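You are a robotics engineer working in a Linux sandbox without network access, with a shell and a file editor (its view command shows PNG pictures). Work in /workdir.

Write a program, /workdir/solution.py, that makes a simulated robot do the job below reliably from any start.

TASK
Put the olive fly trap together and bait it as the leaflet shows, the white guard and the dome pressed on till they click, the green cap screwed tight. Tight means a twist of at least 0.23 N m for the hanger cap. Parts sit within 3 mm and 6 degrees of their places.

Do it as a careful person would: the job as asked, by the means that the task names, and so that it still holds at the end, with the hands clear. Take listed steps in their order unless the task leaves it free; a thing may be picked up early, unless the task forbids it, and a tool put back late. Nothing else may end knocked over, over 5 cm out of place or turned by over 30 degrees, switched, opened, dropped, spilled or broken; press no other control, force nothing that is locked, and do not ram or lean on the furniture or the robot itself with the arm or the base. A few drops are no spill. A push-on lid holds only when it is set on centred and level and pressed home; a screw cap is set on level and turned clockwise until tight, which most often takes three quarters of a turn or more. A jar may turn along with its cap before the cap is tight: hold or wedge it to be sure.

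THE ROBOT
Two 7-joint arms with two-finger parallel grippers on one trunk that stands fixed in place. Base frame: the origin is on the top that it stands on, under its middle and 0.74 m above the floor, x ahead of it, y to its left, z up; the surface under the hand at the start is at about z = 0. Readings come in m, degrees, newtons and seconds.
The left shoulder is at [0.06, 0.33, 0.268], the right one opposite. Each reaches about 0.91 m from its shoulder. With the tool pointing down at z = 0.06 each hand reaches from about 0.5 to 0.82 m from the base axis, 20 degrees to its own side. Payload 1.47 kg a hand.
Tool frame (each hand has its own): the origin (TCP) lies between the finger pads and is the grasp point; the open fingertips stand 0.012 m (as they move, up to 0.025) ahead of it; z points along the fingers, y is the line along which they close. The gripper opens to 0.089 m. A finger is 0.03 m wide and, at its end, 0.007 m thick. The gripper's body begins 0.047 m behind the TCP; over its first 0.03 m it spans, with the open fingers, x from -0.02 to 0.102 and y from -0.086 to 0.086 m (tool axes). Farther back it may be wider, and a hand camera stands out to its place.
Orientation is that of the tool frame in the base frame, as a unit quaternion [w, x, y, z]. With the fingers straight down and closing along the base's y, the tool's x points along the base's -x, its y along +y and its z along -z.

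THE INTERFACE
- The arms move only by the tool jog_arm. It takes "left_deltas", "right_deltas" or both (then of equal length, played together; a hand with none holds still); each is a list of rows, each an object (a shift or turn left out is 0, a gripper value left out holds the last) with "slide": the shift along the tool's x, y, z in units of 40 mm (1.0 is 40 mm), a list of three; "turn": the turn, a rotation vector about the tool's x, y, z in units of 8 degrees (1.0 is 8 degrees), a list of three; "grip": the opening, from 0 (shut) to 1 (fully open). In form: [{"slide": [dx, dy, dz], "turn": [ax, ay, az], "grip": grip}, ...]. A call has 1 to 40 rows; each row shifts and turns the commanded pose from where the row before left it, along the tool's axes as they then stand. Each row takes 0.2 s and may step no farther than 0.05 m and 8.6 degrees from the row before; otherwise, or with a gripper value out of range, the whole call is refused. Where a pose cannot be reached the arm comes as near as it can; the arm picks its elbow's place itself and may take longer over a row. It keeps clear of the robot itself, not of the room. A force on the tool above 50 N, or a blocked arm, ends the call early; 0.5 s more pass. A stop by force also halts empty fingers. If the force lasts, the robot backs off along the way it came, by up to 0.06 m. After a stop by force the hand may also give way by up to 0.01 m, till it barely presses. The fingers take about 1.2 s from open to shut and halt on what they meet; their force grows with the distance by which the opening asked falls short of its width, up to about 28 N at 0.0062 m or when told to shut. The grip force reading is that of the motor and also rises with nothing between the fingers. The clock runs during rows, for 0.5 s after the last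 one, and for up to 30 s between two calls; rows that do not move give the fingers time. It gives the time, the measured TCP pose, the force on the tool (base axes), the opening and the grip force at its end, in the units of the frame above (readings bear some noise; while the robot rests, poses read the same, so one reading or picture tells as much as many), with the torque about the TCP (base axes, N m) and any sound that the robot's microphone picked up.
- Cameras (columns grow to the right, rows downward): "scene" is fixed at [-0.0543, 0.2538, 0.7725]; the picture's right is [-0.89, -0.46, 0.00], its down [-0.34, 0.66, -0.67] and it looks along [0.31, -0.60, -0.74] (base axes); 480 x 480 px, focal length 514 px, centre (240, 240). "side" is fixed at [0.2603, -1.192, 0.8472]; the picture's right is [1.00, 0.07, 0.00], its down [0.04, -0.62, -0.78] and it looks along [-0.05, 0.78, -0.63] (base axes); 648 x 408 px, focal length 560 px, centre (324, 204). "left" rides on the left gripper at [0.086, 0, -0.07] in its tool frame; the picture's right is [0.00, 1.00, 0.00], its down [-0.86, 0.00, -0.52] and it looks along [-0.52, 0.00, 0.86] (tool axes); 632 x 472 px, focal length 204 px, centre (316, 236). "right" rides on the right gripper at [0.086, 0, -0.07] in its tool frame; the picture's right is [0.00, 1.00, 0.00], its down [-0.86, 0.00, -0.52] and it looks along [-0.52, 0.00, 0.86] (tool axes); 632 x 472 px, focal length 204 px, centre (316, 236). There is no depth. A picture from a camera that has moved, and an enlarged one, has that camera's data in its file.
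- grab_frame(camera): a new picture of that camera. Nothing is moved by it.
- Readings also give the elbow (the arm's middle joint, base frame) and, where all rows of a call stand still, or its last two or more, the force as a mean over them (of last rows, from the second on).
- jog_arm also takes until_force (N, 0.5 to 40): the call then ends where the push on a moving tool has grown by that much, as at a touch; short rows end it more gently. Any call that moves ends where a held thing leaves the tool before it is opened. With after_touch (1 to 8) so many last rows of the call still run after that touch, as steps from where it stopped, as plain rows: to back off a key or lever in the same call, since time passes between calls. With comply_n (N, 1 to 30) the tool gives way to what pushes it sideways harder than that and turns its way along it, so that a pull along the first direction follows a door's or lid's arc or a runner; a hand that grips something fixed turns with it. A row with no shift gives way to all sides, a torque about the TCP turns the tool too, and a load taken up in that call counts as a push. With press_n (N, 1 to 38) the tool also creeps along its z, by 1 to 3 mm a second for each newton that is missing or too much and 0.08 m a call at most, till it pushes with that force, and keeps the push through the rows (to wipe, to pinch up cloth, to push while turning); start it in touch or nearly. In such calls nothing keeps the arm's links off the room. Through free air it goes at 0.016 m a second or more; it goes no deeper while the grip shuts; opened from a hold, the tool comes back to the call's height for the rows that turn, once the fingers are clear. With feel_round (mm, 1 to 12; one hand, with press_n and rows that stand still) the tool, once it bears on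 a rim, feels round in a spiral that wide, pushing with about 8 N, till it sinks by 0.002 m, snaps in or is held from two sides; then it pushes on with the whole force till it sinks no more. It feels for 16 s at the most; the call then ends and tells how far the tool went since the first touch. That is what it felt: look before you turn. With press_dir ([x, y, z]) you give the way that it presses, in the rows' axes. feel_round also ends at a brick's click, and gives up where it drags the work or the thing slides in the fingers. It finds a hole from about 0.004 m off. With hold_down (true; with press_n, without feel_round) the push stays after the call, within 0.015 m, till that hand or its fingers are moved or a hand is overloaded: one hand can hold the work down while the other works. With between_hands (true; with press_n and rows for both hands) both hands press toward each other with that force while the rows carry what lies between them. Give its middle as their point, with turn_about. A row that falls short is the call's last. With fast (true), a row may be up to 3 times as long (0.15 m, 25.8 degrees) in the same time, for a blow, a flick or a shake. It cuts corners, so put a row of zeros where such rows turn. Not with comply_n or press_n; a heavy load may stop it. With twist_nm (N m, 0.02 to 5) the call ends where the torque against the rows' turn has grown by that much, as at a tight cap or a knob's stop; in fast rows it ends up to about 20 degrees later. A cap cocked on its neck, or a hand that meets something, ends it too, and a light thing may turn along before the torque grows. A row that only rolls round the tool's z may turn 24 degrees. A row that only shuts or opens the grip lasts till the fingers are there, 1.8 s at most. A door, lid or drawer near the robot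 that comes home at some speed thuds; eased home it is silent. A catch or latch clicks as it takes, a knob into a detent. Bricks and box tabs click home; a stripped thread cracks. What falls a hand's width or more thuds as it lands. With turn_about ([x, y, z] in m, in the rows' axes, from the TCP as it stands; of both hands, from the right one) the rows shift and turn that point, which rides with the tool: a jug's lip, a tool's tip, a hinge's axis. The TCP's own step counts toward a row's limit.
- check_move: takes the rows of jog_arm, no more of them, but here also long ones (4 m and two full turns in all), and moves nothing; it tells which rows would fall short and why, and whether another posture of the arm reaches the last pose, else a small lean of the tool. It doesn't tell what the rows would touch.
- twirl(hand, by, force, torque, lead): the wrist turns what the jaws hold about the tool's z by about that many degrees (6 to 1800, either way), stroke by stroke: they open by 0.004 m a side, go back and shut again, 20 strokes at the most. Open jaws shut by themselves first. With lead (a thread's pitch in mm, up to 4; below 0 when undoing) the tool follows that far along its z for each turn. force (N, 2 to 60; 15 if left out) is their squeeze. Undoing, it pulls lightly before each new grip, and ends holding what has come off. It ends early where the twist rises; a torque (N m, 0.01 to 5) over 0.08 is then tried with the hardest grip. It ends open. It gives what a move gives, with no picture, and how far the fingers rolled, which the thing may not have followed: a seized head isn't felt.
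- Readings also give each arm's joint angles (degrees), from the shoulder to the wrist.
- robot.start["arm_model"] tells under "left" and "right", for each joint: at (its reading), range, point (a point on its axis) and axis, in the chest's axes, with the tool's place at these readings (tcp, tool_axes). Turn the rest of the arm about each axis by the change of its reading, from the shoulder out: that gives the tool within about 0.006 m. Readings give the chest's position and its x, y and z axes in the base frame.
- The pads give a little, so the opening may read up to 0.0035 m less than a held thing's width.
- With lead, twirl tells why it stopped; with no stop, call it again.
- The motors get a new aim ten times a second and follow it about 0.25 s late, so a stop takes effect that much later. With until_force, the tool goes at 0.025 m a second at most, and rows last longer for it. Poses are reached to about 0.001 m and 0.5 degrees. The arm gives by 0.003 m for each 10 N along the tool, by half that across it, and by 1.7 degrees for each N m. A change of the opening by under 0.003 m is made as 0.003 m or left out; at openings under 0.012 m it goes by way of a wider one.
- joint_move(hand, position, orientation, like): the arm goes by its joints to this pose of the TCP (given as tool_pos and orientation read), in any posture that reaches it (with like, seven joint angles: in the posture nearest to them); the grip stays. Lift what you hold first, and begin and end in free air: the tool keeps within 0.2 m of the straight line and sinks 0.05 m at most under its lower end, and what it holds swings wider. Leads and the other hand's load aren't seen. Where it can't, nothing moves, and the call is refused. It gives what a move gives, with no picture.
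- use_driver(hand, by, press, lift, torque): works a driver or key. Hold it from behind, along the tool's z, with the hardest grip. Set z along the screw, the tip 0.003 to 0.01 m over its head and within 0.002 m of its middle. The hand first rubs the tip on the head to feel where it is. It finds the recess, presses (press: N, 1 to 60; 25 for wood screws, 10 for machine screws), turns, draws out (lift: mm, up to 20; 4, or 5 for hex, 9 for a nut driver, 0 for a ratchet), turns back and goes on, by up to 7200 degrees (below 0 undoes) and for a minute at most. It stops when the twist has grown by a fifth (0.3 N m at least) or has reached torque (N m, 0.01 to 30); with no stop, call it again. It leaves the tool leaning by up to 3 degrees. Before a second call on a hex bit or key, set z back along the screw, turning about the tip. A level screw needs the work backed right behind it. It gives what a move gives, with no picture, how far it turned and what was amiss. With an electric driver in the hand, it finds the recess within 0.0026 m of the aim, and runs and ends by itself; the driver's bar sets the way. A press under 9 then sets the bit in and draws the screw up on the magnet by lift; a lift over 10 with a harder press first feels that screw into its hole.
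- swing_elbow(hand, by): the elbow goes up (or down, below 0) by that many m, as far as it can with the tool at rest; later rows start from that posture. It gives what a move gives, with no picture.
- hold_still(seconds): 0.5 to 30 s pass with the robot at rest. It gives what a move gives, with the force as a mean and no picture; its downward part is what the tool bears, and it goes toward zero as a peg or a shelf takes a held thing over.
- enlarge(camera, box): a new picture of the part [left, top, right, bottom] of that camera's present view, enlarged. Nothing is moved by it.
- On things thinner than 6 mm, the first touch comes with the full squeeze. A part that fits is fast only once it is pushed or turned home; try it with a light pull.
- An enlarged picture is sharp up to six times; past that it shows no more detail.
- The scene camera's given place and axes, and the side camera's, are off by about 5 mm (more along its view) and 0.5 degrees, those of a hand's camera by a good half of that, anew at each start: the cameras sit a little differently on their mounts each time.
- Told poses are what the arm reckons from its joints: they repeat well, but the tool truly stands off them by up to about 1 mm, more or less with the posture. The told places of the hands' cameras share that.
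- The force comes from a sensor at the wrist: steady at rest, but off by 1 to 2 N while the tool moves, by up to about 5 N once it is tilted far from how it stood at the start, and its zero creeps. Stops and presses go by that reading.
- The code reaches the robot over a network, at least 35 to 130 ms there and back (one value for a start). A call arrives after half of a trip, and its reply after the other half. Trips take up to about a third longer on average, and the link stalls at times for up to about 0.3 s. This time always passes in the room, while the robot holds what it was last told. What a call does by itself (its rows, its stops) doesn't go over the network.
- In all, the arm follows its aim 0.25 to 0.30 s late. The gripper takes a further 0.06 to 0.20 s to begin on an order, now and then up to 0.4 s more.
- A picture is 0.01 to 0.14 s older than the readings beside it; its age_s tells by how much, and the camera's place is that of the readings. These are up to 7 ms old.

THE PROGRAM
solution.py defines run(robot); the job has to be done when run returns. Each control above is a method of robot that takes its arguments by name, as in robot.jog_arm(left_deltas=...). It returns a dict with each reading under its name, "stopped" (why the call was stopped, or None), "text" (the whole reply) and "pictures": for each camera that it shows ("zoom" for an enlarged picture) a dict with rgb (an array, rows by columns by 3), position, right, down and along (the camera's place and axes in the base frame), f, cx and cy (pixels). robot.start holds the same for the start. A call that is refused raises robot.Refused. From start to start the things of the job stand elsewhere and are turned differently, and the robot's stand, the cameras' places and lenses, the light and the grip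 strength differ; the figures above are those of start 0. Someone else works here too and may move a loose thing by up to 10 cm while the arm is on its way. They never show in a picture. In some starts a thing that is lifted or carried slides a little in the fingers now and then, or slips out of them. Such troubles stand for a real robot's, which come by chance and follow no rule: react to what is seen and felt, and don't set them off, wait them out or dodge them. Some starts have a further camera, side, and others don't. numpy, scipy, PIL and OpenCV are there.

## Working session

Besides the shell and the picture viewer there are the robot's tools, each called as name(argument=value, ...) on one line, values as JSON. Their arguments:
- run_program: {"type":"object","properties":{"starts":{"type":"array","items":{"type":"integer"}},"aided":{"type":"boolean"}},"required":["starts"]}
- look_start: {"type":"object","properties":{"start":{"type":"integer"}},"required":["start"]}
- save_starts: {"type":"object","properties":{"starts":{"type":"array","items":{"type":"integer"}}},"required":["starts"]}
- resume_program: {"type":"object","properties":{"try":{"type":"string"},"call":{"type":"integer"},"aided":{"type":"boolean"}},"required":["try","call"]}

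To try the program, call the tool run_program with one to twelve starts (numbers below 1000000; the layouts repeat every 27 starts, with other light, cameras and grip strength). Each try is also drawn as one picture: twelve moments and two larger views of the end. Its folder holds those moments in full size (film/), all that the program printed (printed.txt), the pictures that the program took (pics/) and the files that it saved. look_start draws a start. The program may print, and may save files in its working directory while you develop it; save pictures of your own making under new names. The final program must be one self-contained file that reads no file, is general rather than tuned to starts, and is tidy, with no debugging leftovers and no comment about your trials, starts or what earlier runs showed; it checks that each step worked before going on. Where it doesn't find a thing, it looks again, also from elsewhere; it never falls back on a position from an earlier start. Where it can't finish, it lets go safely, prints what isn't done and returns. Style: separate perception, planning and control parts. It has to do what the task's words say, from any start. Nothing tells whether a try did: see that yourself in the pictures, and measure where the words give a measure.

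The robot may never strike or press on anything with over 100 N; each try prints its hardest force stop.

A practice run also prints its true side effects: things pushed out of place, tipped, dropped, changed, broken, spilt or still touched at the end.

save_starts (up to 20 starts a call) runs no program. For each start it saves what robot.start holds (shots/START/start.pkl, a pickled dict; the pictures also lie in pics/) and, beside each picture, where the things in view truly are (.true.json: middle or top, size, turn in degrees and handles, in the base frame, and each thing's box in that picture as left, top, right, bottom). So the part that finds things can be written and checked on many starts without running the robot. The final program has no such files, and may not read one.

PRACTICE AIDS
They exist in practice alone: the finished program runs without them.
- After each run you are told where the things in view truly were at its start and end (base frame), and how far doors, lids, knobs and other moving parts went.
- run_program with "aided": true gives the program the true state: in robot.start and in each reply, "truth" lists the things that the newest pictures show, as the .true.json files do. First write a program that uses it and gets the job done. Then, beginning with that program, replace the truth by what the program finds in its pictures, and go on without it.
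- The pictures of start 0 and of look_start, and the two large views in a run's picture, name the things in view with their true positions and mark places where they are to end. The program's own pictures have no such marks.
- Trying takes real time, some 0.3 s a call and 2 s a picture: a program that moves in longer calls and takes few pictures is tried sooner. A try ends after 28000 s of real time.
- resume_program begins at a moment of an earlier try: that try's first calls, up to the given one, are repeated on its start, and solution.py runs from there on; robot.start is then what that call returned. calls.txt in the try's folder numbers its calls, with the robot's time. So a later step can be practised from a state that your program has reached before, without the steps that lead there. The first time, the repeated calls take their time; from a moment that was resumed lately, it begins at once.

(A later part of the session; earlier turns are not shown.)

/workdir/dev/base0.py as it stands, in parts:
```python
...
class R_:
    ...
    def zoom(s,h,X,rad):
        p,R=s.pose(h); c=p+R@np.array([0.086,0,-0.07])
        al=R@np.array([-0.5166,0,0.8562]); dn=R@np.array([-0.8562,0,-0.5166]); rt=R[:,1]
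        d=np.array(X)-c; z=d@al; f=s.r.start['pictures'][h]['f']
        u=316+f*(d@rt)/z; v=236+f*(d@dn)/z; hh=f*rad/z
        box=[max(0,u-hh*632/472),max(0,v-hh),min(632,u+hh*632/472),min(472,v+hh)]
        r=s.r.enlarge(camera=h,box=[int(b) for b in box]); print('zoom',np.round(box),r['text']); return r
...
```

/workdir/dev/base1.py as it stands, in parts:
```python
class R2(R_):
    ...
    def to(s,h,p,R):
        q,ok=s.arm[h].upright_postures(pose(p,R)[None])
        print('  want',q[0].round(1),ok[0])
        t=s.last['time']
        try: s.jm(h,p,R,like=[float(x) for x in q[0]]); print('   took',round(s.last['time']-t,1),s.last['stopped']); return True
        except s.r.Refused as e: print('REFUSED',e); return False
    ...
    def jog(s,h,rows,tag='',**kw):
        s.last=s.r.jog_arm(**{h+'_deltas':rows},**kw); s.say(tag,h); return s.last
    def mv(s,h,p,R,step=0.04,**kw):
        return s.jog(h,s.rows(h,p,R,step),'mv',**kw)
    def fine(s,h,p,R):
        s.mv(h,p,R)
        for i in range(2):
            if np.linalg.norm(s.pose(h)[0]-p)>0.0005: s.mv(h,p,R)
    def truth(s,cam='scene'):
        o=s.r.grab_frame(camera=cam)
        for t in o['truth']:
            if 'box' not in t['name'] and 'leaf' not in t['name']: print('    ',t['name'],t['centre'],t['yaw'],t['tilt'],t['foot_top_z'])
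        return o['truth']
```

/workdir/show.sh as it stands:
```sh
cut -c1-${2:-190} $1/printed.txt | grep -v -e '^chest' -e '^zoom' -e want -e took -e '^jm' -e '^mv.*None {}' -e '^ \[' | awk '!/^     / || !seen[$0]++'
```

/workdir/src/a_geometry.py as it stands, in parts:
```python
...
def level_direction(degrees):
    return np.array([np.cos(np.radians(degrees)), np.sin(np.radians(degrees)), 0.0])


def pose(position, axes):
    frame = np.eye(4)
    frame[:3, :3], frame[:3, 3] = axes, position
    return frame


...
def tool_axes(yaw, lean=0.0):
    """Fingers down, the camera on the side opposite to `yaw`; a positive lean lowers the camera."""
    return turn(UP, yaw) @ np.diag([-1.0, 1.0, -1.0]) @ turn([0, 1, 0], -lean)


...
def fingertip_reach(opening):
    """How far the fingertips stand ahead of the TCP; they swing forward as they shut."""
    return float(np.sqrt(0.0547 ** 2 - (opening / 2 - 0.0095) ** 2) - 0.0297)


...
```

```bash
cd /workdir; sed -n 55,75p runs/010_start0/calls.txt
cat > dev/e7.py <<'EOF'
def run(robot):
    r=R2(robot)
    B=np.array([0.272,-0.148,0]); P={}
    def tr():
        for t in r.truth()+r.truth('side'):
            P[t['name']]=t['centre']
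            if t['name']=='fly trap base': B[:2]=t['centre'][:2]
    def pick(h,name,yaw,w,tipz,off=0,hz=0.2):
        for k in range(3):
            c=P[name]
            R=tool_axes(yaw); p=np.array([c[0],c[1],tipz+fingertip_reach(w)])+R[:,0]*off
            assert r.to(h,[p[0],p[1],hz],R); r.jog(h,[{'grip':min(1,(w+0.02)/0.089)}]); r.mv(h,p+[0,0,0.035],R); r.zoom(h,p-[0,0,0.02],0.06)
            for t in r.truth(h): P[t['name']]=t['centre']
            if P[name]==c: break
            print('MOVED'); r.mv(h,[p[0],p[1],hz],R)
        r.fine(h,p,R); r.jog(h,[{'grip':0}],'shut'); r.zoom(h,p-[0,0,0.02],0.04 if w!=0.0386 else 0.1); r.mv(h,[p[0],p[1],hz],R); return p[2]
    def place(h,c,yaw,z,off=0,hz=0.2,over=0.015,f=4):
        R=tool_axes(yaw); p=np.array([c[0],c[1],z])+R[:,0]*off
        assert r.to(h,[p[0],p[1],hz],R); r.fine(h,p+[0,0,over],R); r.zoom(h,p+[0,0,-0.03],0.07 if over>0.015 else 0.11); r.mv(h,p-[0,0,0.012],R,step=0.002,until_force=f); print('expected z',z); return p,R
    def rel(h,w,hz=0.2):
        r.jog(h,[{'grip':(w)/0.089}],'open'); p,R=r.pose(h); r.mv(h,[p[0],p[1],hz],R); r.zoom(h,B+[0,0,0.05],0.08)
    h='left'
    for f in (15,22,28,33,38): r.jog(h,[{}]*8,'press %d'%f,press_n=f)
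    rel(h,0.055); 
    r.to(h,[0.3,0.3,0.3],tool_axes(135)); tr()
    h='right'
    z=pick(h,'trap dome',200,0.0386,0.092,hz=0.22); p,R=place(h,B,200,z+0.035,hz=0.22)
    for f in (15,22,28,33,38): r.jog(h,[{}]*8,'press %d'%f,press_n=f)
    rel(h,0.055,0.25); 
    r.to('right',[0.3,-0.5,0.3],tool_axes(150)); tr()
    h='left'
    z=pick(h,'lure cage',45,0.026,0.038,hz=0.26); place(h,B,90,z+0.142-0.0335,hz=0.26,over=0.04); rel(h,0.035,0.26); tr()
    z=pick(h,'scent lure',45,0.016,0.043,hz=0.28); place(h,B,90,z+0.142-0.0335+0.003,hz=0.28,over=0.05); rel(h,0.025,0.28); 
    r.to(h,[0.3,0.3,0.3],tool_axes(135)); tr()
    h='right'
    a=level_direction(7); C=np.array([0.251,-0.485,0.025])-a*0.011
    R=tool_axes(187,45); p=C-R[:,2]*0.010+[0,0,0.002]
    r.to(h,p+[0,0,0.15],R); r.jog(h,[{'grip':0.8}]); r.mv(h,p+[0,0,0.04],R); r.mv(h,p,R,step=0.005,until_force=4); r.jog(h,[{'grip':0}],'shut'); r.mv(h,p+[0,0,0.1],R)
    R=tool_axes(187,-45); r.mv(h,[0.38,-0.4,0.13],R); r.mv(h,[0.38,-0.4,0.05],R); r.mv(h,[0.38,-0.4,0.01],R,step=0.002,until_force=4);r.zoom(h,r.pose(h)[0],0.05); rel(h,0.07)
    tr()
    z=pick(h,'hanger cap',250,0.05,0.020,hz=0.27); place(h,B,300,z+0.142-0.017,hz=0.27,over=0.045); tr()
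EOF
cat src/a_geometry.py dev/base0.py dev/base1.py dev/e7.py > solution.py
```

```text
55 63.5 s jog_arm
56 65.6 s joint_move
57 67.8 s jog_arm
58 68.6 s jog_arm
59 68.7 s enlarge
60 71.0 s jog_arm
61 71.1 s grab_frame
62 71.4 s grab_frame
63 72.2 s jog_arm
64 73.0 s jog_arm
65 73.8 s jog_arm
66 74.6 s jog_arm
67 75.4 s jog_arm
68 76.2 s jog_arm
69 77.0 s jog_arm
70 77.7 s jog_arm
71 79.5 s jog_arm
72 80.9 s jog_arm
73 80.9 s enlarge
74 83.1 s joint_move
75 83.1 s grab_frame
```

resume_program(try="runs/010_start0", call=62, aided=true)

```text
start 0: the program crashed; ended at 87 s after 7 calls; force stops 0; side effects: none; picture: runs/011_start0/film.png
truly, at the start (base frame, m): fly trap base middle [0.275, -0.156, 0.021], turned -170.0 degrees; bait tablet middle [0.2, -0.392, 0.01], turned 172.0 degrees; bait tablet middle [0.157, -0.182, 0.01], turned -30.0 degrees; lure cage middle [0.411, -0.123, 0.024], turned -59.0 degrees; scent lure middle [0.354, -0.051, 0.026], turned 86.0 degrees; bee guard middle [0.274, -0.001, 0.007], turned -111.0 degrees; trap dome middle [0.332, -0.349, 0.054], turned 179.0 degrees; hanger cap middle [0.251, -0.485, 0.025], turned 7.0 degrees; fly trap leaflet middle [0.577, -0.208, 0.133], turned -88.0 degrees; right harvest box middle [0.59, -0.64, 0.038], turned -88.0 degrees
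truly, at the end (base frame, m): fly trap base middle [0.269, -0.152, 0.021], turned -171.0 degrees; bait tablet middle [0.2, -0.392, 0.01], turned 172.0 degrees; bait tablet middle [0.229, -0.158, 0.014], turned -65.0 degrees; lure cage middle [0.411, -0.123, 0.024], turned -59.0 degrees; scent lure middle [0.354, -0.051, 0.026], turned 86.0 degrees; bee guard middle [0.27, -0.152, 0.041], turned -108.0 degrees; trap dome middle [0.332, -0.349, 0.054], turned 179.0 degrees; hanger cap middle [0.251, -0.485, 0.025], turned 7.0 degrees; fly trap leaflet middle [0.577, -0.208, 0.133], turned -88.0 degrees; right harvest box middle [0.59, -0.64, 0.038], turned -88.0 degrees
press 15 [0.2729, -0.1503, 0.0609] F [-1.6, 3.9, 15.2] T [0.08, 0.07, -0.01] w 0.0425 27.5 q7 -22.8 None {}
press 22 [0.274, -0.1521, 0.0595] F [-2.1, 5.0, 21.0] T [0.05, 0.05, -0.01] w 0.0425 27.9 q7 -22.7 None {}
press 28 [0.2741, -0.1538, 0.0461] F [-1.5, 2.0, 21.1] T [0.03, 0.04, -0.02] w 0.0419 27.7 q7 -22.8 None {}
press 33 [0.2737, -0.1545, 0.04] F [-3.6, 6.3, 32.4] T [0.07, 0.56, -0.13] w 0.0416 25.6 q7 -23.9 None {}
press 38 [0.2738, -0.1547, 0.0399] F [-4.4, 8.9, 38.1] T [0.13, 0.71, -0.14] w 0.0416 25.4 q7 -24.1 None {}
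open [0.2738, -0.1547, 0.0398] F [0.2, 0.1, -0.1] T [-0.02, 0.01, 0.0] w 0.0544 0.1 q7 -24.0 None {}
mv [0.271, -0.1508, 0.1758] F [0.1, 0.0, -0.1] T [-0.02, 0.01, -0.01] w 0.0544 0.2 q7 -22.9 None {}
Traceback (most recent call last):
  File "solution.py", line 280, in run
    rel(h,0.055);
    ~~~^^^^^^^^^
  File "solution.py", line 277, in rel
    r.jog(h,[{'grip':(w)/0.089}],'open'); p,R=r.pose(h); r.mv(h,[p[0],p[1],hz],R); r.zoom(h,B+[0,0,0.05],0.08)
                                                                                   ~~~~~~^^^^^^^^^^^^^^^^^^^^^
  File "solution.py", line 222, in zoom
    d=np.array(X)-c; z=d@al; f=s.r.start['pictures'][h]['f']
                               ~~~~~~~~~~~~~~~~~~~~~^^^
KeyError: 'left'
```

```bash
cd /workdir; sed -i "s/f=s.r.start\['pictures'\]\[h\]\['f'\]/f=204/" dev/base0.py; python3 - <<'EOF'
s=open('dev/e7.py').read()
s=s.replace("""    for f in (15,22,28,33,38): r.jog(h,[{}]*8,'press %d'%f,press_n=f)
    rel(h,0.055); 
""","""    def push(h,w):
        p,R=r.pose(h); r.jog(h,[{'grip':0.06/0.089}],'open'); r.mv(h,p+[0,0,0.03],R); r.jog(h,[{'grip':w/0.089}],'narrow'); r.mv(h,p-[0,0,0.02],R,step=0.002,until_force=3)
        for f in (10,16,22,28,33,37):
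            o=r.jog(h,[{'slide':[0,0,1.5/40]}]*24,'push %d'%f,until_force=f)
            if 'heard' in o: break
        p,R=r.pose(h); r.mv(h,p+[0,0,0.01],R)
    push(h,0.02)
    rel(h,0.055); 
""")
s=s.replace("""    for f in (15,22,28,33,38): r.jog(h,[{}]*8,'press %d'%f,press_n=f)
""","    push(h,0.02)\n")
open('dev/e7.py','w').write(s)
EOF
cat src/a_geometry.py dev/base0.py dev/base1.py dev/e7.py > solution.py
```

```text
(no output)
```

resume_program(try="runs/010_start0", call=62, aided=true)

```text
start 0: the program ran to its end; ended at 222 s after 128 calls; force stops 0; side effects: trap top is still touched; picture: runs/012_start0/film.png
truly, at the start (base frame, m): fly trap base middle [0.275, -0.156, 0.021], turned -170.0 degrees; bait tablet middle [0.2, -0.392, 0.01], turned 172.0 degrees; bait tablet middle [0.157, -0.182, 0.01], turned -30.0 degrees; lure cage middle [0.411, -0.123, 0.024], turned -59.0 degrees; scent lure middle [0.354, -0.051, 0.026], turned 86.0 degrees; bee guard middle [0.274, -0.001, 0.007], turned -111.0 degrees; trap dome middle [0.332, -0.349, 0.054], turned 179.0 degrees; hanger cap middle [0.251, -0.485, 0.025], turned 7.0 degrees; fly trap leaflet middle [0.577, -0.208, 0.133], turned -88.0 degrees; right harvest box middle [0.59, -0.64, 0.038], turned -88.0 degrees
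truly, at the end (base frame, m): fly trap base middle [0.277, -0.149, 0.021], turned -170.0 degrees; bait tablet middle [0.2, -0.392, 0.01], turned 172.0 degrees; bait tablet middle [0.237, -0.156, 0.014], turned -69.0 degrees; lure cage middle [0.277, -0.148, 0.128], turned -14.0 degrees; scent lure middle [0.276, -0.148, 0.134], turned 131.0 degrees; bee guard middle [0.277, -0.149, 0.04], turned -111.0 degrees; trap dome middle [0.277, -0.149, 0.084], turned 179.0 degrees; hanger cap middle [0.277, -0.149, 0.165], turned -121.0 degrees; fly trap leaflet middle [0.577, -0.208, 0.133], turned -88.0 degrees; left harvest box middle [0.59, 0.24, 0.038], turned -92.0 degrees
134] 131.0 0 [0.108, 0.16]
     bee guard [0.277, -0.149, 0.04] -111.0 0 [0.033, 0.047]
     trap dome [0.277, -0.149, 0.084] 179.0 0 [0.03, 0.138]
     hanger cap [0.389, -0.399, 0.033] -171.0 0 [0.0, 0.065]
mv [0.3892, -0.3992, 0.0432] F [0.0, 0.3, 0.0] T [-0.04, 0.01, 0.0] w 0.0704 0.1 q7 -80.8 None {}
mv [0.3888, -0.3989, 0.0422] F [0.3, 0.2, 0.1] T [-0.03, 0.05, 0.0] w 0.0704 0.1 q7 -81.3 None {}
mv [0.3891, -0.3991, 0.0434] F [0.5, 0.3, 0.0] T [-0.04, 0.07, 0.0] w 0.0704 0.1 q7 -82.9 None {}
shut [0.3891, -0.3991, 0.0433] F [0.6, 0.3, 0.5] T [-0.03, 0.07, 0.0] w 0.0504 27.2 q7 -82.5 None {}
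zoom [226. 214. 405. 348.] 3.53 times; it has an f, cx and cy of its own
mv [0.3886, -0.3995, 0.2694] F [-0.2, 0.1, -0.7] T [-0.01, -0.02, 0.01] w 0.0504 27.0 q7 -81.8 None {}
  want [ 39.8 -39.2  -0.  143.8   0.   75.4 -80.2] True
jm right [ 0.277 -0.149  0.27 ] [0.2761, -0.1483, 0.2697] [39.9, -39.0, 0.1, 143.7, 0.0, 75.6, -80.1]
   took 1.8 None
mv [0.2779, -0.1494, 0.2128] F [0.3, -0.2, -0.2] T [0.03, 0.05, 0.0] w 0.0504 27.0 q7 -80.5 None {}
mv [0.2777, -0.1495, 0.2127] F [0.5, 0.2, -0.3] T [-0.02, 0.08, 0.0] w 0.0504 27.1 q7 -80.1 None {}
mv [0.2762, -0.1486, 0.2125] F [0.3, 0.1, -0.3] T [0.0, 0.04, 0.0] w 0.0504 27.3 q7 -80.0 None {}
zoom [204. 151. 431. 320.] 2.78 times; it has an f, cx and cy of its own
mv [0.2768, -0.1485, 0.1749] F [0.1, 0.3, 0.2] T [0.01, 0.03, 0.0] w 0.0504 26.9 q7 -80.1 stopped in row 22 (right hand): the force on the tool changed by as mu {}
expected z 0.1677579831865465
     fly trap base [0.277, -0.149, 0.021] -170.0 0 [0.0, 0.042]
     bait tablet [0.2, -0.392, 0.01] 172.0 0 [0.0, 0.02]
     bait tablet [0.237, -0.156, 0.014] -69.0 0 [0.004, 0.024]
     lure cage [0.277, -0.148, 0.128] -14.0 0 [0.104, 0.151]
     scent lure [0.276, -0.148, 0.134] 131.0 0 [0.108, 0.16]
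     bee guard [0.277, -0.149, 0.04] -111.0 0 [0.033, 0.047]
     trap dome [0.277, -0.149, 0.084] 179.0 0 [0.03, 0.138]
     hanger cap [0.277, -0.149, 0.165] -121.0 0 [0.132, 0.197]
     fly trap base [0.277, -0.149, 0.021] -170.0 0 [0.0, 0.042]
     bait tablet [0.2, -0.392, 0.01] 172.0 0 [0.0, 0.02]
     bait tablet [0.237, -0.156, 0.014] -69.0 0 [0.004, 0.024]
     lure cage [0.277, -0.148, 0.128] -14.0 0 [0.104, 0.151]
     scent lure [0.276, -0.148, 0.134] 131.0 0 [0.108, 0.16]
     bee guard [0.277, -0.149, 0.04] -111.0 0 [0.033, 0.047]
     trap dome [0.277, -0.149, 0.084] 179.0 0 [0.03, 0.138]
     hanger cap [0.277, -0.149, 0.165] -121.0 0 [0.132, 0.197]
```

```bash
cd /workdir; sh show.sh runs/012_start0; tail -3 runs/012_start0/calls.txt
```

```text
open [0.2723, -0.1483, 0.061] F [0.2, 0.3, 0.1] T [-0.05, 0.02, -0.01] w 0.0599 0.0 q7 -22.8 None {}
narrow [0.2722, -0.148, 0.091] F [0.0, 0.0, 0.0] T [-0.01, 0.0, -0.01] w 0.02 0.1 q7 -22.9 None {}
mv [0.2724, -0.1484, 0.0734] F [0.2, 0.4, 0.5] T [-0.04, 0.04, -0.02] w 0.02 0.1 q7 -22.7 stopped in row 11 (left hand): the force on the tool changed by as muc {}
push 10 [0.2724, -0.1487, 0.0734] F [0.1, 0.0, 0.7] T [-0.01, 0.0, -0.02] w 0.02 0.0 q7 -22.7 stopped in row 5 (left hand): the force on the tool changed by as much {}
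push 16 [0.2725, -0.1488, 0.0734] F [-0.1, 0.6, 1.4] T [0.02, 0.04, 0.0] w 0.02 0.0 q7 -22.7 stopped in row 8 (left hand): the force on the tool changed by as much {}
push 22 [0.2733, -0.1508, 0.073] F [0.1, 0.1, 0.1] T [-0.02, 0.01, 0.0] w 0.0101 0.0 q7 -22.6 stopped in row 11 (left hand): the force on the tool changed by as muc {'heard': 'snap'}
open [0.2735, -0.1508, 0.083] F [0.0, 0.0, -0.3] T [0.0, 0.0, -0.01] w 0.0553 0.1 q7 -22.7 None {}
     fly trap base [0.273, -0.151, 0.021] -170.0 0 [0.0, 0.042]
     bait tablet [0.2, -0.392, 0.01] 172.0 0 [0.0, 0.02]
     bait tablet [0.235, -0.158, 0.014] -70.0 0 [0.004, 0.024]
     lure cage [0.411, -0.123, 0.024] -59.0 0 [0.0, 0.047]
     scent lure [0.354, -0.051, 0.026] 86.0 0 [0.0, 0.052]
     bee guard [0.273, -0.151, 0.04] -111.0 0 [0.033, 0.047]
     trap dome [0.332, -0.349, 0.054] 179.0 0 [0.0, 0.108]
     hanger cap [0.251, -0.485, 0.025] 7.0 90 [0.0, 0.05]
     trap dome [0.383, -0.33, 0.054] 179.0 0 [0.0, 0.108]
MOVED
shut [0.3823, -0.3303, 0.1157] F [0.0, 0.3, 0.2] T [0.02, -0.03, 0.02] w 0.04 27.8 q7 -20.1 None {}
mv [0.2728, -0.1509, 0.147] F [-0.1, -0.2, 0.6] T [0.03, -0.01, 0.0] w 0.04 28.0 q7 19.1 stopped in row 13 (right hand): the force on the tool changed by as mu {}
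expected z 0.1511149607451311
open [0.2728, -0.1509, 0.1469] F [0.0, 0.0, 0.1] T [0.01, 0.0, 0.0] w 0.0596 0.0 q7 19.1 None {}
narrow [0.2731, -0.1517, 0.1769] F [-0.1, -0.1, 0.3] T [0.02, -0.01, -0.01] w 0.0196 0.0 q7 18.8 None {}
mv [0.2735, -0.1517, 0.1647] F [-0.1, -0.3, 0.3] T [0.05, 0.02, 0.0] w 0.0196 0.0 q7 18.7 stopped in row 9 (right hand): the force on the tool changed by as muc {}
push 10 [0.2738, -0.1513, 0.1647] F [-0.2, -0.2, 0.9] T [0.03, 0.01, 0.0] w 0.0196 0.0 q7 18.7 stopped in row 5 (right hand): the force on the tool changed by as muc {}
push 16 [0.2742, -0.1503, 0.1645] F [0.5, -0.7, 1.2] T [0.06, 0.06, 0.01] w 0.0196 0.0 q7 18.8 stopped in row 7 (right hand): the force on the tool changed by as muc {}
push 22 [0.2736, -0.1503, 0.1647] F [-0.4, -0.4, 1.5] T [0.06, 0.02, 0.0] w 0.0196 0.0 q7 18.8 stopped in row 9 (right hand): the force on the tool changed by as muc {}
push 28 [0.274, -0.1506, 0.1634] F [-0.5, -0.1, 1.3] T [0.02, 0.06, 0.01] w 0.0196 0.6 q7 18.8 stopped in row 11 (right hand): the force on the tool changed by as mu {'heard': 'snap'}
open [0.2726, -0.1514, 0.1731] F [0.3, 0.0, 0.0] T [0.01, 0.05, 0.0] w 0.0547 0.0 q7 18.7 None {}
     fly trap base [0.277, -0.149, 0.021] -170.0 0 [0.0, 0.042]
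     bait tablet [0.237, -0.156, 0.014] -69.0 0 [0.004, 0.024]
     bee guard [0.277, -0.149, 0.04] -111.0 0 [0.033, 0.047]
     trap dome [0.277, -0.149, 0.084] 179.0 0 [0.03, 0.138]
shut [0.4107, -0.1232, 0.0627] F [0.6, 0.0, 0.3] T [0.0, 0.08, -0.01] w 0.0256 28.7 q7 -81.1 None {}
mv [0.277, -0.1494, 0.1668] F [0.4, 0.2, 0.6] T [-0.02, 0.06, -0.01] w 0.0256 27.6 q7 -24.5 stopped in row 25 (left hand): the force on the tool changed by as muc {}
expected z 0.17138791074954232
open [0.2768, -0.1491, 0.1668] F [0.4, 0.1, -0.1] T [-0.01, 0.06, -0.01] w 0.0344 0.1 q7 -24.5 None {}
     bait tablet [0.237, -0.157, 0.014] -69.0 0 [0.004, 0.024]
     lure cage [0.277, -0.148, 0.128] -14.0 0 [0.104, 0.151]
shut [0.3538, -0.0508, 0.0681] F [0.3, 0.3, 0.1] T [-0.06, 0.03, 0.0] w 0.0164 27.3 q7 -82.5 None {}
mv [0.2775, -0.1489, 0.1763] F [0.3, 0.1, 0.3] T [-0.02, 0.03, 0.0] w 0.0164 27.9 q7 -24.1 stopped in row 31 (left hand): the force on the tool changed by as muc {}
expected z 0.17947942940448444
open [0.2771, -0.1479, 0.1759] F [0.3, -0.1, 0.4] T [0.01, 0.05, -0.01] w 0.0248 0.1 q7 -24.2 None {}
     lure cage [0.277, -0.149, 0.128] -14.0 0 [0.104, 0.151]
     scent lure [0.276, -0.148, 0.134] 131.0 0 [0.108, 0.16]
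shut [0.247, -0.4859, 0.034] F [0.5, 0.5, 0.6] T [-0.03, 0.01, 0.04] w 0.0504 27.5 q7 -12.9 None {}
mv [0.3801, -0.3999, 0.0295] F [1.0, 0.1, -0.2] T [0.0, 0.06, 0.0] w 0.0504 27.1 q7 -165.8 stopped in row 13 (right hand): the force on the tool changed by as mu {}
open [0.3802, -0.3998, 0.0296] F [0.8, 0.3, -0.4] T [-0.02, 0.04, -0.02] w 0.0704 0.2 q7 -165.7 None {}
     hanger cap [0.389, -0.399, 0.033] -171.0 0 [0.0, 0.065]
shut [0.3891, -0.3991, 0.0433] F [0.6, 0.3, 0.5] T [-0.03, 0.07, 0.0] w 0.0504 27.2 q7 -82.5 None {}
mv [0.2768, -0.1485, 0.1749] F [0.1, 0.3, 0.2] T [0.01, 0.03, 0.0] w 0.0504 26.9 q7 -80.1 stopped in row 22 (right hand): the force on the tool changed by as mu {}
expected z 0.1677579831865465
     hanger cap [0.277, -0.149, 0.165] -121.0 0 [0.132, 0.197]
188 221.9 s jog_arm
189 222.0 s grab_frame
190 222.1 s grab_frame
```

```bash
cd /workdir; cat > dev/e8.py <<'EOF'
def run(robot):
    r=R2(robot); h='right'
    def tr():
        for t in robot.grab_frame(camera='scene')['truth']:
            if t['name'] in('fly trap base','trap dome','hanger cap','lure cage'): print('  ==',t['name'],t['centre'],t['yaw'],t['tilt'],t['foot_top_z'],end='')
        print()
    r.jog(h,[{'slide':[0,0,2/40]}],'bear')
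    for k in range(4):
        for i in range(8):
            o=r.jog(h,[{'turn':[0,0,1.5],'slide':[0,0,0.1/40]}]*2+[{}]*2,'turn')
            if i%4==3: tr()
        r.jog(h,[{'grip':0.06/0.089}],'open')
        r.jog(h,[{'turn':[0,0,-3]}]*8,'back')
        r.jog(h,[{'grip':0}],'shut')
EOF
cat src/a_geometry.py dev/base0.py dev/base1.py dev/e8.py > solution.py
```

```text
(no output)
```

resume_program(try="runs/012_start0", call=188, aided=true)

```text
start 0: the program ran to its end; ended at 303 s after 53 calls; force stops 1, the hardest at 82 N; side effects: none; picture: runs/013_start0/film.png
truly, at the start (base frame, m): fly trap base middle [0.275, -0.156, 0.021], turned -170.0 degrees; bait tablet middle [0.2, -0.392, 0.01], turned 172.0 degrees; bait tablet middle [0.157, -0.182, 0.01], turned -30.0 degrees; lure cage middle [0.411, -0.123, 0.024], turned -59.0 degrees; scent lure middle [0.354, -0.051, 0.026], turned 86.0 degrees; bee guard middle [0.274, -0.001, 0.007], turned -111.0 degrees; trap dome middle [0.332, -0.349, 0.054], turned 179.0 degrees; hanger cap middle [0.251, -0.485, 0.025], turned 7.0 degrees; fly trap leaflet middle [0.577, -0.208, 0.133], turned -88.0 degrees; right harvest box middle [0.59, -0.64, 0.038], turned -88.0 degrees
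truly, at the end (base frame, m): fly trap base middle [0.274, -0.151, 0.021], turned -170.0 degrees; bait tablet middle [0.2, -0.392, 0.01], turned 172.0 degrees; bait tablet middle [0.235, -0.157, 0.014], turned -70.0 degrees; lure cage middle [0.381, -0.106, 0.016], turned -102.0 degrees; scent lure middle [0.257, -0.19, 0.012], turned 65.0 degrees; bee guard middle [0.274, -0.151, 0.04], turned -111.0 degrees; trap dome middle [0.382, -0.315, 0.054], turned -174.0 degrees; hanger cap middle [0.233, -0.497, 0.025], turned -76.0 degrees; fly trap leaflet middle [0.577, -0.208, 0.133], turned -88.0 degrees; left harvest box middle [0.59, 0.24, 0.038], turned -92.0 degrees
hanger cap [0.233, -0.497, 0.025] -76.0 90 [-0.009, 0.059]
open [0.2761, -0.1484, 0.1479] F [0.3, 0.4, 0.0] T [-0.05, 0.05, 0.0] w 0.0599 0.1 q7 89.2 None {'stops so far': '1, the hardest at 82 N'}
back [0.2763, -0.1485, 0.1481] F [0.2, 0.3, 0.0] T [-0.04, 0.04, 0.0] w 0.0599 0.0 q7 -79.8 None {'stops so far': '1, the hardest at 82 N'}
shut [0.2763, -0.1485, 0.148] F [0.2, 0.1, -0.2] T [-0.01, 0.04, 0.01] w 0.0 22.8 q7 -79.5 None {'stops so far': '1, the hardest at 82 N'}
turn [0.2764, -0.1486, 0.1478] F [-0.1, 0.4, -0.2] T [-0.05, -0.01, 0.0] w 0.0 23.1 q7 -58.0 None {'stops so far': '1, the hardest at 82 N'}
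turn [0.2762, -0.1487, 0.1475] F [0.5, 0.7, -0.3] T [-0.1, 0.08, 0.0] w 0.0 22.9 q7 -36.7 None {'stops so far': '1, the hardest at 82 N'}
turn [0.2761, -0.1488, 0.1476] F [0.4, 0.4, 0.0] T [-0.06, 0.06, 0.0] w 0.0 22.5 q7 -15.2 None {'stops so far': '1, the hardest at 82 N'}
turn [0.2761, -0.1488, 0.1474] F [0.2, 0.5, -0.2] T [-0.07, 0.04, 0.0] w 0.0 22.5 q7 5.8 None {'stops so far': '1, the hardest at 82 N'}
  == fly trap base [0.274, -0.151, 0.021] -170.0 0 [0.0, 0.042]  == lure cage [0.381, -0.106, 0.016] -102.0 81 [-0.011, 0.043]  == trap dome [0.382, -0.315, 0.054] -174.0 0 [0.0, 0.108]  == hanger cap [0.233, -0.497, 0.025] -76.0 90 [-0.009, 0.059]
turn [0.2761, -0.149, 0.1478] F [0.1, 0.6, 0.0] T [-0.08, 0.01, 0.0] w 0.0 23.0 q7 27.0 None {'stops so far': '1, the hardest at 82 N'}
turn [0.2763, -0.1489, 0.1473] F [0.2, 0.8, -0.1] T [-0.11, 0.04, 0.0] w 0.0 22.4 q7 48.1 None {'stops so far': '1, the hardest at 82 N'}
turn [0.2763, -0.149, 0.1471] F [0.1, 0.4, -0.1] T [-0.06, 0.02, 0.0] w 0.0 23.0 q7 68.1 None {'stops so far': '1, the hardest at 82 N'}
turn [0.2764, -0.1489, 0.1469] F [0.2, 0.4, 0.1] T [-0.06, 0.03, 0.0] w 0.0 22.8 q7 89.2 None {'stops so far': '1, the hardest at 82 N'}
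  == fly trap base [0.274, -0.151, 0.021] -170.0 0 [0.0, 0.042]  == lure cage [0.381, -0.106, 0.016] -102.0 81 [-0.011, 0.043]  == trap dome [0.382, -0.315, 0.054] -174.0 0 [0.0, 0.108]  == hanger cap [0.233, -0.497, 0.025] -76.0 90 [-0.009, 0.059]
open [0.2764, -0.1489, 0.1468] F [0.2, 0.4, -0.1] T [-0.06, 0.03, 0.0] w 0.0599 0.1 q7 89.2 None {'stops so far': '1, the hardest at 82 N'}
back [0.2767, -0.1485, 0.1466] F [-0.1, 0.5, 0.0] T [-0.08, -0.01, 0.0] w 0.0599 0.1 q7 -79.7 None {'stops so far': '1, the hardest at 82 N'}
shut [0.2767, -0.1484, 0.1467] F [-0.2, 0.3, -0.1] T [-0.04, -0.03, 0.0] w 0.0 22.7 q7 -79.6 None {'stops so far': '1, the hardest at 82 N'}
```

```bash
cd /workdir; sh show.sh runs/013_start0 260 | head -30
```

```text
bear [0.2761, -0.149, 0.1529] F [0.1, 0.0, 0.0] T [0.0, 0.01, 0.0] w 0.0 21.6 q7 -80.2 None {'stops so far': '1, the hardest at 82 N'}
turn [0.2762, -0.1491, 0.1527] F [0.2, 0.2, 0.0] T [-0.02, 0.03, 0.0] w 0.0 22.2 q7 -58.6 None {'stops so far': '1, the hardest at 82 N'}
turn [0.2762, -0.1491, 0.1525] F [0.2, 0.1, -0.1] T [-0.01, 0.04, 0.0] w 0.0 21.5 q7 -37.6 None {'stops so far': '1, the hardest at 82 N'}
turn [0.2765, -0.1486, 0.1527] F [0.2, 0.4, 0.1] T [-0.06, 0.04, 0.0] w 0.0 22.0 q7 -15.9 None {'stops so far': '1, the hardest at 82 N'}
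turn [0.2765, -0.1488, 0.1523] F [0.1, 0.3, -0.3] T [-0.03, 0.01, 0.0] w 0.0 21.8 q7 5.1 None {'stops so far': '1, the hardest at 82 N'}
  == fly trap base [0.274, -0.151, 0.021] -170.0 0 [0.0, 0.042]  == lure cage [0.381, -0.106, 0.016] -102.0 81 [-0.011, 0.043]  == trap dome [0.382, -0.315, 0.054] -174.0 0 [0.0, 0.108]  == hanger cap [0.233, -0.497, 0.025] -76.0 90 [-0.009, 0.059]
turn [0.2762, -0.1489, 0.1518] F [0.0, 0.1, 0.1] T [-0.01, 0.01, 0.0] w 0.0 21.5 q7 26.5 None {'stops so far': '1, the hardest at 82 N'}
turn [0.2762, -0.1491, 0.1514] F [0.3, 0.1, -0.2] T [-0.01, 0.04, 0.0] w 0.0 21.9 q7 47.5 None {'stops so far': '1, the hardest at 82 N'}
turn [0.2764, -0.1491, 0.1513] F [0.1, 0.1, 0.0] T [-0.01, 0.02, 0.0] w 0.0 22.2 q7 68.5 None {'stops so far': '1, the hardest at 82 N'}
turn [0.2763, -0.1488, 0.1513] F [0.0, 0.2, 0.1] T [-0.03, 0.01, 0.0] w 0.0 21.6 q7 89.3 None {'stops so far': '1, the hardest at 82 N'}
  == fly trap base [0.274, -0.151, 0.021] -170.0 0 [0.0, 0.042]  == lure cage [0.381, -0.106, 0.016] -102.0 81 [-0.011, 0.043]  == trap dome [0.382, -0.315, 0.054] -174.0 0 [0.0, 0.108]  == hanger cap [0.233, -0.497, 0.025] -76.0 90 [-0.009, 0.059]
open [0.2764, -0.1488, 0.1513] F [0.1, 0.2, 0.1] T [-0.02, 0.01, 0.0] w 0.0596 0.1 q7 89.3 None {'stops so far': '1, the hardest at 82 N'}
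back [0.2763, -0.1489, 0.1513] F [0.1, 0.2, -0.2] T [-0.01, 0.02, 0.0] w 0.0596 0.1 q7 -79.6 None {'stops so far': '1, the hardest at 82 N'}
shut [0.2763, -0.1488, 0.1513] F [0.1, 0.3, -0.2] T [-0.04, 0.02, 0.0] w 0.0 18.5 q7 -79.5 None {'stops so far': '1, the hardest at 82 N'}
turn [0.2762, -0.1487, 0.1511] F [0.1, 0.5, 0.1] T [-0.08, 0.02, 0.0] w 0.0 18.0 q7 -58.1 None {'stops so far': '1, the hardest at 82 N'}
turn [0.276, -0.1488, 0.1506] F [0.4, 0.4, 0.1] T [-0.06, 0.06, 0.0] w 0.0 18.9 q7 -36.6 None {'stops so far': '1, the hardest at 82 N'}
turn [0.2763, -0.1489, 0.1507] F [0.2, 0.4, 0.0] T [-0.06, 0.03, 0.0] w 0.0 18.4 q7 -15.5 None {'stops so far': '1, the hardest at 82 N'}
turn [0.276, -0.1487, 0.1503] F [0.3, 0.5, -0.3] T [-0.08, 0.04, 0.0] w 0.0 18.3 q7 5.8 None {'stops so far': '1, the hardest at 82 N'}
  == fly trap base [0.274, -0.151, 0.021] -170.0 0 [0.0, 0.042]  == lure cage [0.381, -0.106, 0.016] -102.0 81 [-0.011, 0.043]  == trap dome [0.382, -0.315, 0.054] -174.0 0 [0.0, 0.108]  == hanger cap [0.233, -0.497, 0.025] -76.0 90 [-0.009, 0.059]
turn [0.2762, -0.1485, 0.1508] F [0.5, 0.5, 0.2] T [-0.07, 0.08, 0.0] w 0.0 18.2 q7 26.1 None {'stops so far': '1, the hardest at 82 N'}
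turn [0.2761, -0.1486, 0.1503] F [0.0, 0.3, -0.2] T [-0.04, 0.0, 0.0] w 0.0 18.1 q7 47.2 None {'stops so far': '1, the hardest at 82 N'}
turn [0.276, -0.1488, 0.1498] F [0.3, 0.5, -0.3] T [-0.07, 0.06, 0.0] w 0.0 18.1 q7 68.1 None {'stops so far': '1, the hardest at 82 N'}
turn [0.2759, -0.1484, 0.1496] F [0.2, 0.3, 0.1] T [-0.03, 0.04, 0.0] w 0.0 18.3 q7 89.1 None {'stops so far': '1, the hardest at 82 N'}
  == fly trap base [0.274, -0.151, 0.021] -170.0 0 [0.0, 0.042]  == lure cage [0.381, -0.106, 0.016] -102.0 81 [-0.011, 0.043]  == trap dome [0.382, -0.315, 0.054] -174.0 0 [0.0, 0.108]  == hanger cap [0.233, -0.497, 0.025] -76.0 90 [-0.009, 0.059]
open [0.2759, -0.1484, 0.1494] F [0.3, 0.2, 0.0] T [-0.03, 0.07, 0.0] w 0.0599 0.0 q7 89.1 None {'stops so far': '1, the hardest at 82 N'}
back [0.2759, -0.1487, 0.1493] F [0.4, 0.4, -0.2] T [-0.06, 0.06, 0.0] w 0.0599 0.1 q7 -79.4 None {'stops so far': '1, the hardest at 82 N'}
shut [0.2759, -0.1489, 0.1502] F [0.2, 0.1, -0.3] T [-0.01, 0.03, 0.0] w 0.0 22.1 q7 -79.6 None {'stops so far': '1, the hardest at 82 N'}
turn [0.2763, -0.1485, 0.1495] F [0.2, 0.0, -0.1] T [0.0, 0.04, 0.0] w 0.0 21.9 q7 -58.0 None {'stops so far': '1, the hardest at 82 N'}
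turn [0.2763, -0.1485, 0.1493] F [0.2, 0.4, -0.3] T [-0.05, 0.04, 0.0] w 0.0 22.4 q7 -36.6 None {'stops so far': '1, the hardest at 82 N'}
turn [0.2761, -0.1486, 0.1492] F [0.0, 0.4, -0.2] T [-0.05, 0.01, 0.0] w 0.0 22.0 q7 -15.2 None {'stops so far': '1, the hardest at 82 N'}
```

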